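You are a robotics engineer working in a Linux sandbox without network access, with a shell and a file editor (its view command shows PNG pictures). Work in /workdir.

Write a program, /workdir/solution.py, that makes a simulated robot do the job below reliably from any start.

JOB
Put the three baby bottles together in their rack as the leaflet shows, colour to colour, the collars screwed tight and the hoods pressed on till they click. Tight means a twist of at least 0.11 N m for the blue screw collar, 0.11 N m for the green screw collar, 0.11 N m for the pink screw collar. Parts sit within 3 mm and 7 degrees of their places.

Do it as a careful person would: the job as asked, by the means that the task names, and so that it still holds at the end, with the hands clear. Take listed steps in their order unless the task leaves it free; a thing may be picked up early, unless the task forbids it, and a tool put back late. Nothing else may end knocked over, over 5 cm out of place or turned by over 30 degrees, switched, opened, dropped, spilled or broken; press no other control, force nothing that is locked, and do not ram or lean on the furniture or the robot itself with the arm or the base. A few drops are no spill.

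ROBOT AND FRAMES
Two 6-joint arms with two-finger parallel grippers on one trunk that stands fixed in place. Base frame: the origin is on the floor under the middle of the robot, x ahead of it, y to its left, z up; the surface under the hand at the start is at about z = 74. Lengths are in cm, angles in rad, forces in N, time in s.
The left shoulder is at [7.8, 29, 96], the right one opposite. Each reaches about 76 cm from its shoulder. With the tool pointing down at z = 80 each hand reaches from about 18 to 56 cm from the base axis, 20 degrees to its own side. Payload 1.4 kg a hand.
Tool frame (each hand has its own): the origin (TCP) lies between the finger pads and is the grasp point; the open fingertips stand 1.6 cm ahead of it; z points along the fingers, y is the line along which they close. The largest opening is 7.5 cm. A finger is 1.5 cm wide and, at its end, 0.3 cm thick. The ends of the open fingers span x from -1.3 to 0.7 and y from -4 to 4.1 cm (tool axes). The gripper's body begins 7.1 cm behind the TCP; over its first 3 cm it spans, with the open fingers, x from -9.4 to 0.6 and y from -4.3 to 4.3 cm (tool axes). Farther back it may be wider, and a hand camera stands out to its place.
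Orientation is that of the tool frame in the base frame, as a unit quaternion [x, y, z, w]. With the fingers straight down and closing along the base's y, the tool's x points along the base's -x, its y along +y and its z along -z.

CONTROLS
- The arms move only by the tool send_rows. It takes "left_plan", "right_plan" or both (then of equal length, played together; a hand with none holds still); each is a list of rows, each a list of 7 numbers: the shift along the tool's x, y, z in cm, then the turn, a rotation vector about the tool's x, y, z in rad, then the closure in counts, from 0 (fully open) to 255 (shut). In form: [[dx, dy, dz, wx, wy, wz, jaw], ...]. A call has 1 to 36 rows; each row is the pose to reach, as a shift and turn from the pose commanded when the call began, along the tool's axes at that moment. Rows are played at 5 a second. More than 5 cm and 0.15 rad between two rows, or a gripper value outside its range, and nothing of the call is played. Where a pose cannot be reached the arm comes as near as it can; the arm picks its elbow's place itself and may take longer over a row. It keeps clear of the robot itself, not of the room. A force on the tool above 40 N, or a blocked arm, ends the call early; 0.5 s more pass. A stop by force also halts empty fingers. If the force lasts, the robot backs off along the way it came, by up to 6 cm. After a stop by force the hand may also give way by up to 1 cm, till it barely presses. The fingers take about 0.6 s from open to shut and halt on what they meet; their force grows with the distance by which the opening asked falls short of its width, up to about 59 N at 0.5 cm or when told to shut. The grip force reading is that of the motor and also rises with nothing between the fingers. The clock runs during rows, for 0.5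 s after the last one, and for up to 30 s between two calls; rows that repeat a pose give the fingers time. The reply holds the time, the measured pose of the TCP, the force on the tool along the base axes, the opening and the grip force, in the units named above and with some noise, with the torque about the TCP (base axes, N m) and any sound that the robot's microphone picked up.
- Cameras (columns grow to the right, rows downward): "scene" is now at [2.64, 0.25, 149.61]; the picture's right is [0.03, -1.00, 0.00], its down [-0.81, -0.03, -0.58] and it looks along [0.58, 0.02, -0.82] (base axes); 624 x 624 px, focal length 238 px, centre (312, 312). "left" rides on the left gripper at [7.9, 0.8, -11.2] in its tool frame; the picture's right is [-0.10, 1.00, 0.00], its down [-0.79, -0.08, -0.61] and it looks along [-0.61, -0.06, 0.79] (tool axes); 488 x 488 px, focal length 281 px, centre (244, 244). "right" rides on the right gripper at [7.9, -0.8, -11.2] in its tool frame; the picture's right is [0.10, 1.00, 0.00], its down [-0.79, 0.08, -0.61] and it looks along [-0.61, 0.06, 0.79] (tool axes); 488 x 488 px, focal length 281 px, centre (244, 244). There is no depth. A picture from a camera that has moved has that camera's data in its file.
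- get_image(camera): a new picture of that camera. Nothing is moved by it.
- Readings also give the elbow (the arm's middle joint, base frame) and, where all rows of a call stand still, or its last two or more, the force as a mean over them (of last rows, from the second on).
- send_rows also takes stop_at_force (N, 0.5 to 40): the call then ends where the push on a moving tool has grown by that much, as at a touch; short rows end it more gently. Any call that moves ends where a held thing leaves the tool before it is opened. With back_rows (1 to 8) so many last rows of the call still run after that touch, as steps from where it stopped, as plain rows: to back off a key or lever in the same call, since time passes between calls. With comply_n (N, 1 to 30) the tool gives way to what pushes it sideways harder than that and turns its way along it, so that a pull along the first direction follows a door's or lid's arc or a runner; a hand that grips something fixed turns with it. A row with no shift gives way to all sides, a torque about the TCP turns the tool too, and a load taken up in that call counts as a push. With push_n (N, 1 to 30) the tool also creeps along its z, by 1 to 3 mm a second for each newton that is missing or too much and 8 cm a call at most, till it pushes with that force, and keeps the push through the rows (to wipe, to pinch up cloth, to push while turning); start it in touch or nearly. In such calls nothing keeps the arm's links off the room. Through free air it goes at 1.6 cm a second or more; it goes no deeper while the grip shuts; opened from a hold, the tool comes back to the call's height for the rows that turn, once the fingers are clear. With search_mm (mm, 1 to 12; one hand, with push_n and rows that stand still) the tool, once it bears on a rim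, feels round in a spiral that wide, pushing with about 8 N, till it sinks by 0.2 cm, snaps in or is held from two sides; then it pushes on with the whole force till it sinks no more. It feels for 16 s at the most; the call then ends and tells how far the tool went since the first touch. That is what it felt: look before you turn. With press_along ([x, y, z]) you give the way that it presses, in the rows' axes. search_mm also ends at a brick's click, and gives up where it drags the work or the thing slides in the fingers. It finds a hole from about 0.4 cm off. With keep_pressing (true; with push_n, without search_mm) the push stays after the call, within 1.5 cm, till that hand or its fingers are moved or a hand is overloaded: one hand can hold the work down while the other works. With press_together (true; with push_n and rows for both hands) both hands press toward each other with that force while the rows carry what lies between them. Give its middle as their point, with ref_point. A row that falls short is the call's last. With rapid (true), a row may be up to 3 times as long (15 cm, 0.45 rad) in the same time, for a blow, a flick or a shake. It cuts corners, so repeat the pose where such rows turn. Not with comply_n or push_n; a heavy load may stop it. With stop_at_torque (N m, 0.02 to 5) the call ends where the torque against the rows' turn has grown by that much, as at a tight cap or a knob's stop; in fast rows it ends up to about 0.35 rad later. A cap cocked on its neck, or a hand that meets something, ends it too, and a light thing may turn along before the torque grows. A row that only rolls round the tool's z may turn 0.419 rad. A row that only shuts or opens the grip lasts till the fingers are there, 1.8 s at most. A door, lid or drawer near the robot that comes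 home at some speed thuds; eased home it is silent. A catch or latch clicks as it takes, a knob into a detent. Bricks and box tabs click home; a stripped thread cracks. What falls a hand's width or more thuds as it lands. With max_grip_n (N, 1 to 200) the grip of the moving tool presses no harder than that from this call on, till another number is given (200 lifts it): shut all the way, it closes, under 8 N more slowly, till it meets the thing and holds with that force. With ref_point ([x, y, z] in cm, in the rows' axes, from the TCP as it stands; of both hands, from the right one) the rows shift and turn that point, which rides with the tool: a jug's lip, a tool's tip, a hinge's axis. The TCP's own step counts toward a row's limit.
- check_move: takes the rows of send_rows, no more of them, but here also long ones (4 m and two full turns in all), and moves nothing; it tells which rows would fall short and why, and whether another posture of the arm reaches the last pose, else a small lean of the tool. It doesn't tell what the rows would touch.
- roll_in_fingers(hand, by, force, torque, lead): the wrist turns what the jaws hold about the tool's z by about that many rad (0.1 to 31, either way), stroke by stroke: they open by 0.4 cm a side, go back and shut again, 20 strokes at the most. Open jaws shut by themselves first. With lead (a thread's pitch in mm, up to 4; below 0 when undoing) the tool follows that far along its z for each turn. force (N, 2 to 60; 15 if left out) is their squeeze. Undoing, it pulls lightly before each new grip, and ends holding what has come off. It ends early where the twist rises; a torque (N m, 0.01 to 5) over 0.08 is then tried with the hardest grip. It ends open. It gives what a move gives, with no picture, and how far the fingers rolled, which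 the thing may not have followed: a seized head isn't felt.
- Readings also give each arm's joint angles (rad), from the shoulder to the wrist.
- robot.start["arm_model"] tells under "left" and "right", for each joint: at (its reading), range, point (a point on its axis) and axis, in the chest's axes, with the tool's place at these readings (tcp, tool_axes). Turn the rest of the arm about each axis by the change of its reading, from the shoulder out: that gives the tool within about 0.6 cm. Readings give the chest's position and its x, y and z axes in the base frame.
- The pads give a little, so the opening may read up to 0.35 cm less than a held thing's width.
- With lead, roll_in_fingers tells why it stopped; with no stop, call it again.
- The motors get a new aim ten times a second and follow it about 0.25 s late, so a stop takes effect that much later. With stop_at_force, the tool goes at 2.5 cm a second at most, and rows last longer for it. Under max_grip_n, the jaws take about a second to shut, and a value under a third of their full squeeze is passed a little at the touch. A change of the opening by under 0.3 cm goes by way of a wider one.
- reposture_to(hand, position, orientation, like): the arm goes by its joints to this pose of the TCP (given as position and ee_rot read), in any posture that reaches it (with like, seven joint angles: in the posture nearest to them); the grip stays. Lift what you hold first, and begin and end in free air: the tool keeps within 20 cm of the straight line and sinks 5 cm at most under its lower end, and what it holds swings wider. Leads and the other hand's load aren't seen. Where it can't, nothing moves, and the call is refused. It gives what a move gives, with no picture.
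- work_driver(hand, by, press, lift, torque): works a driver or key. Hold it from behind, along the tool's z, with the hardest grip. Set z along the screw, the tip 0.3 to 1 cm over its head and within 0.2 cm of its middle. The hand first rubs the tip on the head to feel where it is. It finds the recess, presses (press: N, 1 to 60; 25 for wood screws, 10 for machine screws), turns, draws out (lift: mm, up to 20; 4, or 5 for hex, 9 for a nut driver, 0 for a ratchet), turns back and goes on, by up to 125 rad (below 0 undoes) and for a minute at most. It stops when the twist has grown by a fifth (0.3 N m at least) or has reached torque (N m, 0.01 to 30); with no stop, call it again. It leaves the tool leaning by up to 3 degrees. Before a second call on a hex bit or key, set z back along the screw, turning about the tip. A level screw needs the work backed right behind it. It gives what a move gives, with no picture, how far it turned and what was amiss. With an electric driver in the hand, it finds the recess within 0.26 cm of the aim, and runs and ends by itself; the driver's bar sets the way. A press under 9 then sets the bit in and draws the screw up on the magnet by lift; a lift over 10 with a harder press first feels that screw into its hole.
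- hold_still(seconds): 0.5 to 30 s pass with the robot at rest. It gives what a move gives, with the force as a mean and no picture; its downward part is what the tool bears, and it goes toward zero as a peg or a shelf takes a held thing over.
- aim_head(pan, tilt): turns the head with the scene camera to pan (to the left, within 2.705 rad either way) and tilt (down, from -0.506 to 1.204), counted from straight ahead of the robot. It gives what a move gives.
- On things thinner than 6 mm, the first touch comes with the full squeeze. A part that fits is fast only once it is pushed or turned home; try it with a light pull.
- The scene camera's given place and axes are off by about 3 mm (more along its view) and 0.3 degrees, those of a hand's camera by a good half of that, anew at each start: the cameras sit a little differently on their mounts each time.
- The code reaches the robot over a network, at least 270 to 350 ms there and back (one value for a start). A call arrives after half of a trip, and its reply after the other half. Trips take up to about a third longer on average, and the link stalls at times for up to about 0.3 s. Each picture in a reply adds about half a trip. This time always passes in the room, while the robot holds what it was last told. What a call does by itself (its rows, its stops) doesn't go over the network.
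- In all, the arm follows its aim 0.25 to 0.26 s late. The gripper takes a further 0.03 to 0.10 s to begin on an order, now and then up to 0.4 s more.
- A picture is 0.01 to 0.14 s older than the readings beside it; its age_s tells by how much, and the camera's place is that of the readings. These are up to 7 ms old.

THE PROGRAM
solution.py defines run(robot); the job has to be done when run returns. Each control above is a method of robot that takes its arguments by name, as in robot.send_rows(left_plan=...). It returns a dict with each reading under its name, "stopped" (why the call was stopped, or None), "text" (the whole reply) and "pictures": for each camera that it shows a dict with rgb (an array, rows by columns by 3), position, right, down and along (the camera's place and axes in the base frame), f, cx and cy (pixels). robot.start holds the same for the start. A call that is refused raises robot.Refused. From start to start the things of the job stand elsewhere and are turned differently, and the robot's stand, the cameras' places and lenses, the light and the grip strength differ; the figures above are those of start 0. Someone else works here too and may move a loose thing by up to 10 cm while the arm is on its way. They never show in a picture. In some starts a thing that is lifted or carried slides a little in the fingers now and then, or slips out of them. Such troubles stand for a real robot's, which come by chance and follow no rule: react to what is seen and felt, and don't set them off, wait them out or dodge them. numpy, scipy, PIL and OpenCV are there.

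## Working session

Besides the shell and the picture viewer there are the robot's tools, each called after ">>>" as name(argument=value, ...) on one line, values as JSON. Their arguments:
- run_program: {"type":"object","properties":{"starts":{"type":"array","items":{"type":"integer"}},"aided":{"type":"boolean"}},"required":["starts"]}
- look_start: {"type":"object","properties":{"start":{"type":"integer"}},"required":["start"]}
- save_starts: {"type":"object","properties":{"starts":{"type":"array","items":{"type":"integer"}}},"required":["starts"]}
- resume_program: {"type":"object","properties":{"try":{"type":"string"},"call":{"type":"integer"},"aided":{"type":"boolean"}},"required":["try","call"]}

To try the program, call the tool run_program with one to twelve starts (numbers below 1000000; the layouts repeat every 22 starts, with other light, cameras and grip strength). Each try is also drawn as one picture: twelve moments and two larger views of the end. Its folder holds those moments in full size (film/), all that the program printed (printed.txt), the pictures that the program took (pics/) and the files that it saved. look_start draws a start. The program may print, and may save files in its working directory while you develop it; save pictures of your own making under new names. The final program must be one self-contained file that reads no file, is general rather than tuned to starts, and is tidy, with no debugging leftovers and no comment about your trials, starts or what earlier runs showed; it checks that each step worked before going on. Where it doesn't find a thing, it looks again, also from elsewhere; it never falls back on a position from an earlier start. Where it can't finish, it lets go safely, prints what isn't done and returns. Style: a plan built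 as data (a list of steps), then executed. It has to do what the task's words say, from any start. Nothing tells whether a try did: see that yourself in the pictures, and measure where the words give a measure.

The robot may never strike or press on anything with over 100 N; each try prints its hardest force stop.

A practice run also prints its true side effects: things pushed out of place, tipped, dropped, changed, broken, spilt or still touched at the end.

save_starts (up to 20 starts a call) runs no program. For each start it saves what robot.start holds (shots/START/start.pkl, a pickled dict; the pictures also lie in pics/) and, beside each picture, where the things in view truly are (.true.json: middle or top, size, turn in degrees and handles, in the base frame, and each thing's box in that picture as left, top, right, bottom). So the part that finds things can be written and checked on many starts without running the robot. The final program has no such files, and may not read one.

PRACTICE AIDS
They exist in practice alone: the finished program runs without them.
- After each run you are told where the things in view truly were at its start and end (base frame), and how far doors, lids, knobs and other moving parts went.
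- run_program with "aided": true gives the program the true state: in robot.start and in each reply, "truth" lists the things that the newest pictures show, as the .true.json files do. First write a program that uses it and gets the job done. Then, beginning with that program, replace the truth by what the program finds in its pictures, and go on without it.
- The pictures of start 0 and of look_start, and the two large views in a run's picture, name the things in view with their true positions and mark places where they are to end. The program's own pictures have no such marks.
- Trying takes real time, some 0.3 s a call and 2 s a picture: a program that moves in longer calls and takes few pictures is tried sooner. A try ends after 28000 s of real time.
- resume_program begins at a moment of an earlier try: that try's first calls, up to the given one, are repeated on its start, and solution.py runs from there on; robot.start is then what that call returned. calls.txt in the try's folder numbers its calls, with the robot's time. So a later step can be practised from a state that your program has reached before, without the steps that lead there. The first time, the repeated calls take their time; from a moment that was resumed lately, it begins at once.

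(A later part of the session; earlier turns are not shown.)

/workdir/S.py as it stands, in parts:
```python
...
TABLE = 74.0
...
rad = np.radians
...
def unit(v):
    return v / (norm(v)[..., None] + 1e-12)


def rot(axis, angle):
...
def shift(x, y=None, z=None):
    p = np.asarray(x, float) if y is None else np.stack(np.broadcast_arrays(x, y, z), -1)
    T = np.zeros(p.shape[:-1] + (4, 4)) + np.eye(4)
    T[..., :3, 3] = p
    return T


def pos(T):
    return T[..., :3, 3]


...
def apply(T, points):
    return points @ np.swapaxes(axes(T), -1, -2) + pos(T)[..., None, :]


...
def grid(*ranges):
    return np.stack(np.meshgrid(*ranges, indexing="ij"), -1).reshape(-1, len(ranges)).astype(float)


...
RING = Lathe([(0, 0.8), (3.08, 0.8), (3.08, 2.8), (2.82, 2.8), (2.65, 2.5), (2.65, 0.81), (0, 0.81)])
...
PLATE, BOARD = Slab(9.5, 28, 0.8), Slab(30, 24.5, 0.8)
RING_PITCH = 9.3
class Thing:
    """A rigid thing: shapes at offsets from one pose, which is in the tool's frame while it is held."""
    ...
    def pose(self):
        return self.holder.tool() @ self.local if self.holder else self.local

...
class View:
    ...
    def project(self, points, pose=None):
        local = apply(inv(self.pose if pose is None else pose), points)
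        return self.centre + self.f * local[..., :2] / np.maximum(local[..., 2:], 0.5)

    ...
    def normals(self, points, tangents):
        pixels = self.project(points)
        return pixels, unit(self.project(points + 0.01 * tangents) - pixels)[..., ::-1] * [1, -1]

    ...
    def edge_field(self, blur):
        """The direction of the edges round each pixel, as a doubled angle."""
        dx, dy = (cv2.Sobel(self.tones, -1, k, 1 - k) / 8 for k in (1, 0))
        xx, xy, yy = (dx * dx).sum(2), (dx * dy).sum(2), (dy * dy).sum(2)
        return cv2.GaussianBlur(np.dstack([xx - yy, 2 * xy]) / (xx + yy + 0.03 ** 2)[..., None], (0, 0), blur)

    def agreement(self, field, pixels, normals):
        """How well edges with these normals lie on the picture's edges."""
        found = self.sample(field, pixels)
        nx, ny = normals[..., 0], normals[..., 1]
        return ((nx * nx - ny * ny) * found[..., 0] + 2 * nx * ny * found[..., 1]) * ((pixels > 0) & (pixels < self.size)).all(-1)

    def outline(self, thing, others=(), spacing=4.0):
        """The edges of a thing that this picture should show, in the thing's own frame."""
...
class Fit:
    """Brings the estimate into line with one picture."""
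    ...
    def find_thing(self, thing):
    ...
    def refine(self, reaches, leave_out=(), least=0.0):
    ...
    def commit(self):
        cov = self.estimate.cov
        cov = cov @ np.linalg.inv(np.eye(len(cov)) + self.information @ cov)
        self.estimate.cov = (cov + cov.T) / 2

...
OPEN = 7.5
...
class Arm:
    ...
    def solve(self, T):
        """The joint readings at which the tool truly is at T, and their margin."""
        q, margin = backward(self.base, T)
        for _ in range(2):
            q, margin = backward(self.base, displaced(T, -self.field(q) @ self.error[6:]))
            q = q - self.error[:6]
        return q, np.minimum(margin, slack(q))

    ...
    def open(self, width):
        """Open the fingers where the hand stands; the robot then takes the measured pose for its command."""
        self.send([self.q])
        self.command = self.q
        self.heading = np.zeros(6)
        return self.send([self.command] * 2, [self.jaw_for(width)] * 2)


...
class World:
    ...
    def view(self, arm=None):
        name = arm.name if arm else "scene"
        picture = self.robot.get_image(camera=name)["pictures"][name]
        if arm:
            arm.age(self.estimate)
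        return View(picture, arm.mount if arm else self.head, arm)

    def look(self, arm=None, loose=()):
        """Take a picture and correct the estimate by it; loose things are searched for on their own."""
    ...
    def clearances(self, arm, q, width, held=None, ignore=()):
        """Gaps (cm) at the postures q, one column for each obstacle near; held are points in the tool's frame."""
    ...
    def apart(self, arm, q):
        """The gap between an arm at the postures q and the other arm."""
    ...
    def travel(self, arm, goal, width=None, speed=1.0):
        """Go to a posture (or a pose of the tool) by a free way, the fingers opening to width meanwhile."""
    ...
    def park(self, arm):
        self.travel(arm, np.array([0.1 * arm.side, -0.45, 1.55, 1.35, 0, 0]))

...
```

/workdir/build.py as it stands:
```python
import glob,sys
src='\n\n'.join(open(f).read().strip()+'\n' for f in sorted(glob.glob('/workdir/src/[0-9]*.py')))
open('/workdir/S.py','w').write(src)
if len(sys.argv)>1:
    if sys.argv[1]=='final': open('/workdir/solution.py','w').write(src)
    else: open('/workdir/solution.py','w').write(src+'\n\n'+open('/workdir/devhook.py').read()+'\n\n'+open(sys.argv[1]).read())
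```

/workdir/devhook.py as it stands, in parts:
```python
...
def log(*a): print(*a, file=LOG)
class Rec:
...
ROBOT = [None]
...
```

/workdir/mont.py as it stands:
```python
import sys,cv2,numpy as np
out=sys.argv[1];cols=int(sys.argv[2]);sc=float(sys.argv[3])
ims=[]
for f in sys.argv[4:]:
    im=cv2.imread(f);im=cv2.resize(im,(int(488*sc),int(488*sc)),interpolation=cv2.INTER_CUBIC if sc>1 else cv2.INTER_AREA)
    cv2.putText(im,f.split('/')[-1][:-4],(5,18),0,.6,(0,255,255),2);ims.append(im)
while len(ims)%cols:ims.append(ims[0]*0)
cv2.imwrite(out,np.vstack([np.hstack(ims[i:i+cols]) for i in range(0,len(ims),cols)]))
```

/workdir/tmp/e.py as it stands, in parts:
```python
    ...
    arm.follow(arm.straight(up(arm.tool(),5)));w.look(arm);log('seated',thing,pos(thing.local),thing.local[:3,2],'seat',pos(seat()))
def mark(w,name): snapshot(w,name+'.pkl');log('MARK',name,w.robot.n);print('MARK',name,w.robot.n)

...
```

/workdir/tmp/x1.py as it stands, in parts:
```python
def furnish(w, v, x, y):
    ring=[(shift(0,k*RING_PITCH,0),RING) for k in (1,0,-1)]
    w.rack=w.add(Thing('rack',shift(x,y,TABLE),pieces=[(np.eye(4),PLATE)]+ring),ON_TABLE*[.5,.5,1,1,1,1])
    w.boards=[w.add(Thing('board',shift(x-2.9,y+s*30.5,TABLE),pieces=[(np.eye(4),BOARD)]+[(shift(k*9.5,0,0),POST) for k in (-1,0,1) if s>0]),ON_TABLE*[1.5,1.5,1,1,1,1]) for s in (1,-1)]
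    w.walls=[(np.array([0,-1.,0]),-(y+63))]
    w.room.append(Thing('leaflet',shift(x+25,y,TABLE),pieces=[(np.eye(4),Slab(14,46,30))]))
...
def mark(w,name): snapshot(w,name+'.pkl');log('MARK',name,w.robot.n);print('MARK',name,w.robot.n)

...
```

View /workdir/tmp/m.png

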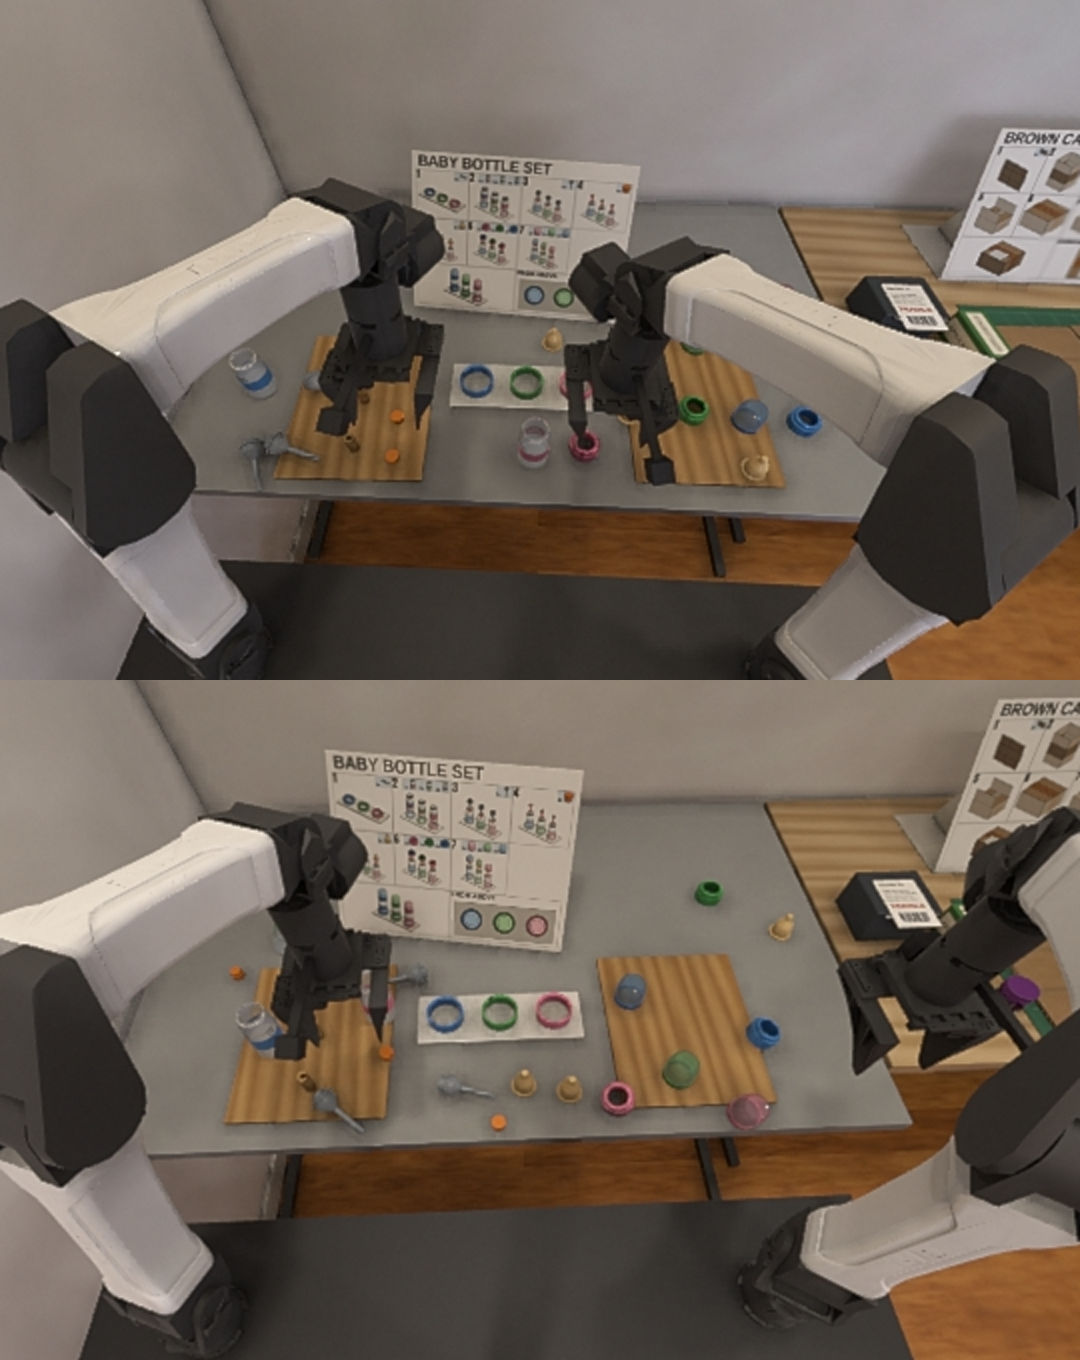

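```bash
cd /workdir; cat > tmp/x2.py <<'E'
def find_furniture(w,v):
    field=v.edge_field(1.0)
    def best(things,span):
        P,T=[],[]
        for t in things:
            p,tt=v.outline(t,[],3.);P.append(apply(t.pose(),p));T.append(tt)
        P,T=np.vstack(P),np.vstack(T);n=v.normals(P,T)[1];g=np.arange(-span,span,.25);S=grid(g,g,[0])
        return S[np.concatenate([v.agreement(field,v.project(P+S[i:i+500,None]),n).mean(1) for i in range(0,len(S),500)]).argmax()]
    ring=[(shift(0,k*RING_PITCH,0),RING) for k in (1,0,-1)]
    s=best([Thing('rack',shift(47,-2,TABLE),pieces=[(np.eye(4),PLATE)]+ring)],17)
    furnish(w,v,47+s[0],-2+s[1])
    for b in w.boards:b.local=shift(best([b],3))@b.local
    f=Fit(v,w.things,w.estimate)
    for t in [w.rack]+w.boards:f.find_thing(t)
    f.refine((3,2,2));f.commit();log('rack',pos(w.rack.local),[pos(b.local)-pos(w.rack.local) for b in w.boards])
def viewpoint(w,arm,target,far,lean=-20,turn=0):
    g=grid(rad(np.arange(-20,71,5)),rad(np.arange(-60,61,15)),far*np.array([.85,1,1.15]))
    out=target-arm.base
    T=rot(2,np.arctan2(out[1],out[0])+g[:,1])@rot(1,np.pi-g[:,0])
    optic=unit(np.array([-.55,-.06*arm.side,.83]))
    T=shift(target)@T@shift(-np.array([7.9,.8*arm.side,-11.2])-g[:,2:]*optic)
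    q,m=arm.solve(T);cost=abs(g[:,0]-rad(lean))+.7*abs(g[:,1]-rad(turn))+2*abs(g[:,2]/far-1)
    ok=np.flatnonzero((m>.1)&(T[:,2,3]>TABLE+15));ok=ok[np.argsort(cost[ok])]
    for k in ok:
        if w.clearances(arm,q[k:k+1],OPEN).min()>3.5 and w.apart(arm,q[k:k+1])[0]>3:
            log('viewpoint',np.degrees(g[k,:2]),g[k,2],pos(T[k]));return q[k]
E
cat tmp/x1.py tmp/x2.py > tmp/e.py; cat >> tmp/e.py <<'E'
def run(robot):
    rob=ROBOT[0]=Rec(robot);w=World(rob)
    for a in w.arms:w.park(a)
    rob.aim_head(pan=0,tilt=1.0)
    v=w.view();find_furniture(w,v)
    seen={}
    def note():
        for t in rob.truth:seen[(t['name'],tuple(np.round(t['centre'],0)))]=t
    note()
    c=pos(w.rack.local)
    for a in w.arms:
        for dx,dy,far,lean,turn in ((-6,12,36,-20,0),(-8,42,36,-20,0),(15,38,36,-20,0),(-3,18,42,35,-25*a.side),(0,12,42,35,30*a.side)):
            q=viewpoint(w,a,c+[dx,dy*a.side,0],far,lean,turn)
            if q is None:log('no viewpoint');continue
            try:w.travel(a,q,OPEN)
            except Trouble as e:log('TROUBLE',e);continue
            w.look(a);note()
        w.park(a)
    pickle.dump(list(seen.values()),open('truth.pkl','wb'));mark(w,'surveyed')
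E
python3 build.py tmp/e.py
```

```text
(no output)
```

>>> run_program(starts=[0,7], aided=true)

```text
start 0: the program ran to its end; ended at 48 s after 26 calls; force stops 0; side effects: none; picture: runs/021_start0/film.png
truly, at the start (base frame, cm): blue baby bottle middle [49.1, 46.9, 78.9], turned -101.0 degrees; vent tube middle [47.9, 34.0, 76.1], turned 148.0 degrees; vent insert middle [42.9, 20.4, 75.7], turned 146.0 degrees; bottle teat middle [45.8, -20.5, 77.1], turned -33.0 degrees; green baby bottle middle [76.5, 29.6, 78.9], turned -33.0 degrees; vent tube middle [36.0, 36.6, 76.0], turned 159.0 degrees; vent insert middle [35.5, 19.9, 75.7], turned 39.0 degrees; bottle teat middle [36.2, -40.1, 77.1], turned 78.0 degrees; pink baby bottle middle [37.7, -3.5, 78.9], turned -147.0 degrees; vent tube middle [33.4, 42.5, 75.3], turned 111.0 degrees; vent insert middle [53.8, 26.1, 75.7], turned 56.0 degrees; bottle teat middle [62.0, -7.3, 76.3], turned 125.0 degrees; blue screw collar middle [45.6, -51.4, 75.3], turned 6.0 degrees; blue teat hood middle [45.3, -41.1, 77.2], turned -123.0 degrees; green screw collar middle [46.6, -31.8, 76.1], turned 138.0 degrees; green teat hood middle [62.2, -35.2, 77.2], turned -79.0 degrees
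truly, at the end (base frame, cm): blue baby bottle middle [49.1, 46.9, 78.9], turned -101.0 degrees; vent tube middle [47.9, 34.0, 76.1], turned 148.0 degrees; vent insert middle [42.9, 20.4, 75.7], turned 146.0 degrees; bottle teat middle [45.8, -20.5, 77.1], turned -33.0 degrees; green baby bottle middle [76.5, 29.6, 78.9], turned -33.0 degrees; vent tube middle [36.0, 36.6, 76.0], turned 159.0 degrees; vent insert middle [35.5, 19.9, 75.7], turned 39.0 degrees; bottle teat middle [36.2, -40.1, 77.1], turned 78.0 degrees; pink baby bottle middle [37.7, -3.5, 78.9], turned -147.0 degrees; vent tube middle [33.4, 42.5, 75.3], turned 111.0 degrees; vent insert middle [53.8, 26.1, 75.7], turned 56.0 degrees; bottle teat middle [62.0, -7.3, 76.3], turned 125.0 degrees; blue screw collar middle [45.6, -51.4, 75.3], turned 6.0 degrees; blue teat hood middle [45.3, -41.1, 77.2], turned -123.0 degrees; green screw collar middle [46.6, -31.8, 76.1], turned 138.0 degrees; green teat hood middle [62.2, -35.2, 77.2], turned -79.0 degrees
MARK surveyed 26

start 7: the program ran to its end; ended at 49 s after 26 calls; force stops 0; side effects: none; picture: runs/021_start7/film.png
truly, at the start (base frame, cm): blue baby bottle middle [46.8, 35.3, 79.7], turned -40.0 degrees; vent tube middle [59.4, 14.8, 75.7], turned 12.0 degrees; vent insert middle [31.5, -1.2, 74.9], turned -134.0 degrees; bottle teat middle [38.2, -5.5, 76.3], turned -87.0 degrees; green baby bottle middle [71.6, 36.4, 76.5], turned -85.0 degrees; vent tube middle [34.0, 22.7, 75.7], turned 139.0 degrees; vent insert middle [62.3, 44.6, 74.9], turned 82.0 degrees; bottle teat middle [68.7, -56.6, 76.3], turned 19.0 degrees; pink baby bottle middle [52.4, 18.0, 79.7], turned 157.0 degrees; vent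 tube middle [37.3, 3.5, 75.3], turned 165.0 degrees; vent insert middle [43.9, 16.3, 75.7], turned -34.0 degrees; bottle teat middle [36.8, -12.7, 76.3], turned -11.0 degrees; blue screw collar middle [45.4, -45.8, 75.9], turned 6.0 degrees; blue teat hood middle [54.0, -24.8, 77.2], turned 153.0 degrees; green screw collar middle [78.7, -45.1, 75.3], turned -97.0 degrees; green teat hood middle [38.6, -30.2, 77.2], turned 151.0 degrees
truly, at the end (base frame, cm): blue baby bottle middle [46.8, 35.3, 79.7], turned -40.0 degrees; vent tube middle [59.4, 14.8, 75.7], turned 12.0 degrees; vent insert middle [31.5, -1.2, 74.9], turned -134.0 degrees; bottle teat middle [38.2, -5.5, 76.3], turned -87.0 degrees; green baby bottle middle [71.6, 36.4, 76.5], turned -85.0 degrees; vent tube middle [34.0, 22.7, 75.7], turned 139.0 degrees; vent insert middle [62.3, 44.6, 74.9], turned 82.0 degrees; bottle teat middle [68.7, -56.6, 76.3], turned 19.0 degrees; pink baby bottle middle [52.4, 18.0, 79.7], turned 157.0 degrees; vent tube middle [37.3, 3.5, 75.3], turned 165.0 degrees; vent insert middle [43.9, 16.3, 75.7], turned -34.0 degrees; bottle teat middle [36.8, -12.7, 76.3], turned -11.0 degrees; blue screw collar middle [45.4, -45.8, 75.9], turned 6.0 degrees; blue teat hood middle [54.0, -24.8, 77.2], turned 153.0 degrees; green screw collar middle [78.7, -45.1, 75.3], turned -97.0 degrees; green teat hood middle [38.6, -30.2, 77.2], turned 151.0 degrees
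MARK surveyed 26
```

```bash
cd /workdir; ls runs | tail -2; d=$(ls -d runs/*_start7 | tail -1); grep -E "LOOK|viewpoint|rack|TROUBLE|!!" $d/log.txt | cut -c1-150; python3 mont.py tmp/m.png 4 0.85 $d/snap/*.jpg
```

```text
021_start0
021_start7
  #4 LOOK q=0.92 n=301  rack:[ 0.21 -0.15 -0.  ]/0d s0.93 board:[0.25 0.05 0.  ]/0d s0.91 board:[-0.12 -0.26 -0.  ]/0d s0.97
rack [51.46 -1.65 74.  ] [array([-2.86, 30.45,  0.  ]), array([ -2.73, -30.6 ,  -0.  ])]
viewpoint [-5.  0.] 36.0 [36.88 16.15 93.72]
  #6 LOOK q=0.70 n=417 l dp [-0.25  0.41  0.04] dw [-1.4 -1.5  2.6] rack:[ 0.14 -0.23 -0.  ]/0d s0.80 board:[ 0.1  -0.17 -0.  ]/0d s0.56 board:[ 0.04 
viewpoint [-5.  0.] 36.0 [33.2  38.93 93.72]
  #8 LOOK q=0.45 n=220 l dp [ 0.19 -0.17  0.07] dw [-0.6 -0.6 -0.1] board:[-0.14 -0.11  0.  ]/0d s0.43
viewpoint [10.  0.] 36.0 [51.38 36.14 90.39]
  #10 LOOK q=0.69 n=262 l dp [-0.09  0.14 -0.3 ] dw [-0.5  0.4 -0.6] board:[ 0.12 -0.05 -0.  ]/0d s0.69
viewpoint [ 25. -30.] 42.0 [33.72 35.19 89.07]
  #12 LOOK q=0.75 n=424 l dp [0.06 0.27 0.09] dw [-0.3 -0.2 -0.3]
viewpoint [25. 30.] 42.0 [27.56  9.31 89.07]
  #14 LOOK q=0.81 n=416 l dp [-0.32 -0.16 -0.05] dw [ 1.   0.3 -0.1] rack:[ 0.12 -0.03 -0.  ]/0d s0.86 board:[ 0.04 -0.12  0.  ]/0d s1.00
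viewpoint [-5.  0.] 36.0 [ 36.5  -18.84  93.72]
  #17 LOOK q=0.82 n=366 r dp [ 0.02 -0.19  0.06] dw [ 1.4 -2.   3.7]
viewpoint [-5.  0.] 36.0 [ 33.34 -41.42  93.72]
  #19 LOOK q=0.61 n=176 r dp [0.28 0.13 0.22] dw [0.1 0.1 0.2] board:[-0.16  0.02 -0.  ]/0d s0.63
viewpoint [10.  0.] 36.0 [ 51.41 -38.63  90.39]
  #21 LOOK q=0.92 n=167 r dp [-0.21 -0.27 -0.29] dw [0.2 0.7 0.3] rack:[0.11 0.09 0.  ]/0d s0.00 board:[ 0.19  0.08 -0.  ]/0d s0.93
viewpoint [25. 30.] 42.0 [ 32.4  -37.39  89.07]
  #23 LOOK q=0.71 n=340 r dp [-0.16 -0.32  0.34] dw [-0.  -0.4  0.1]
viewpoint [ 25. -30.] 42.0 [ 27.67 -11.12  89.07]
  #25 LOOK q=0.76 n=395 r dp [ 0.18  0.48 -0.07] dw [-0.7  0.5  0.4]
```

View /workdir/tmp/m.png

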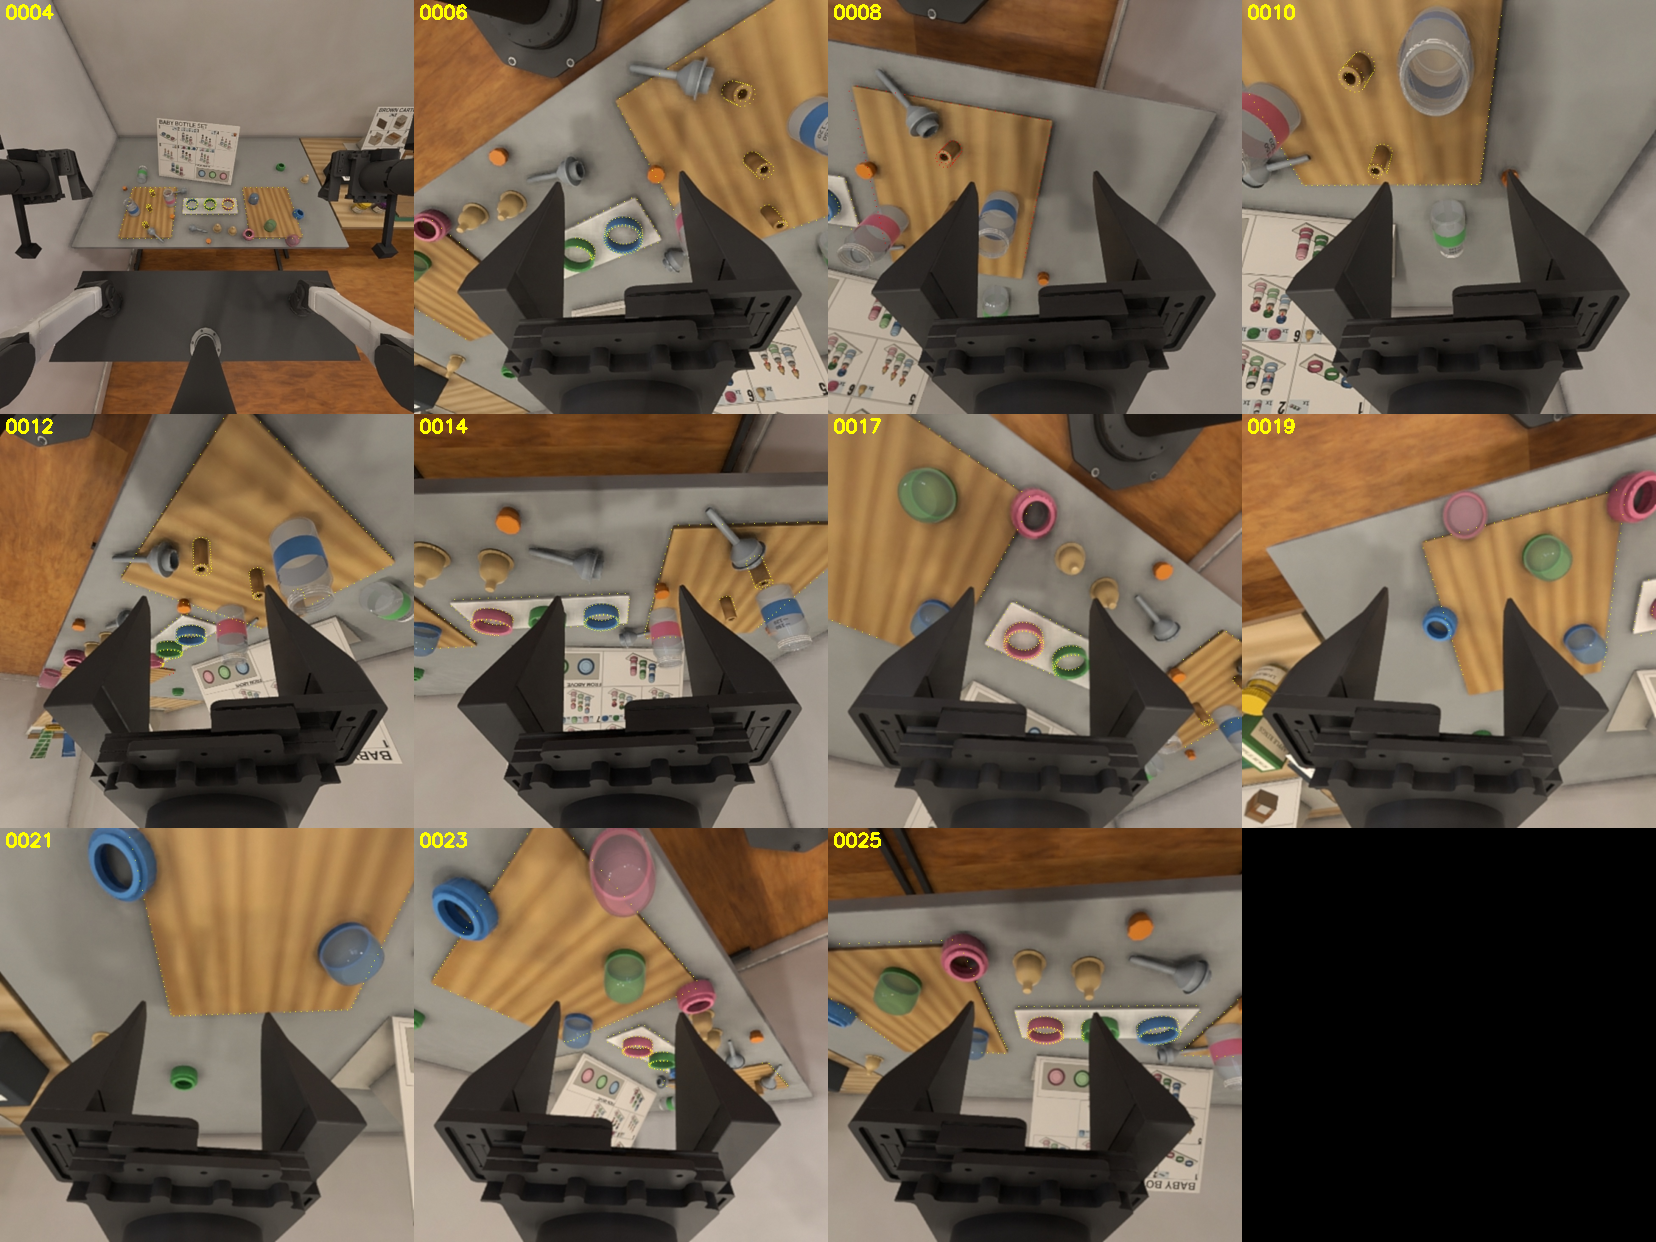

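```bash
cd /workdir; sed -i 's/np.array(\[-.55,-.06\*arm.side,.83\])/np.array([-.3,-.03*arm.side,.95])/' tmp/x2.py
sed -i 's/np.array(\[-.55,-.06\*arm.side,.83\])/np.array([-.3,-.03*arm.side,.95])/; s/((-6,12,36,-20,0),(-8,42,36,-20,0),(15,38,36,-20,0),(-3,18,42,35,-25\*a.side),(0,12,42,35,30\*a.side))/((-7,10,40,0,0),(-8,42,40,0,0),(20,40,40,10,0),(8,22,38,20,0),(0,10,42,50,25*a.side))/' tmp/e.py; sed -i "s/print('MARK',name,w.robot.n)/None/" tmp/e.py; python3 build.py tmp/e.py
```

```text
(no output)
```

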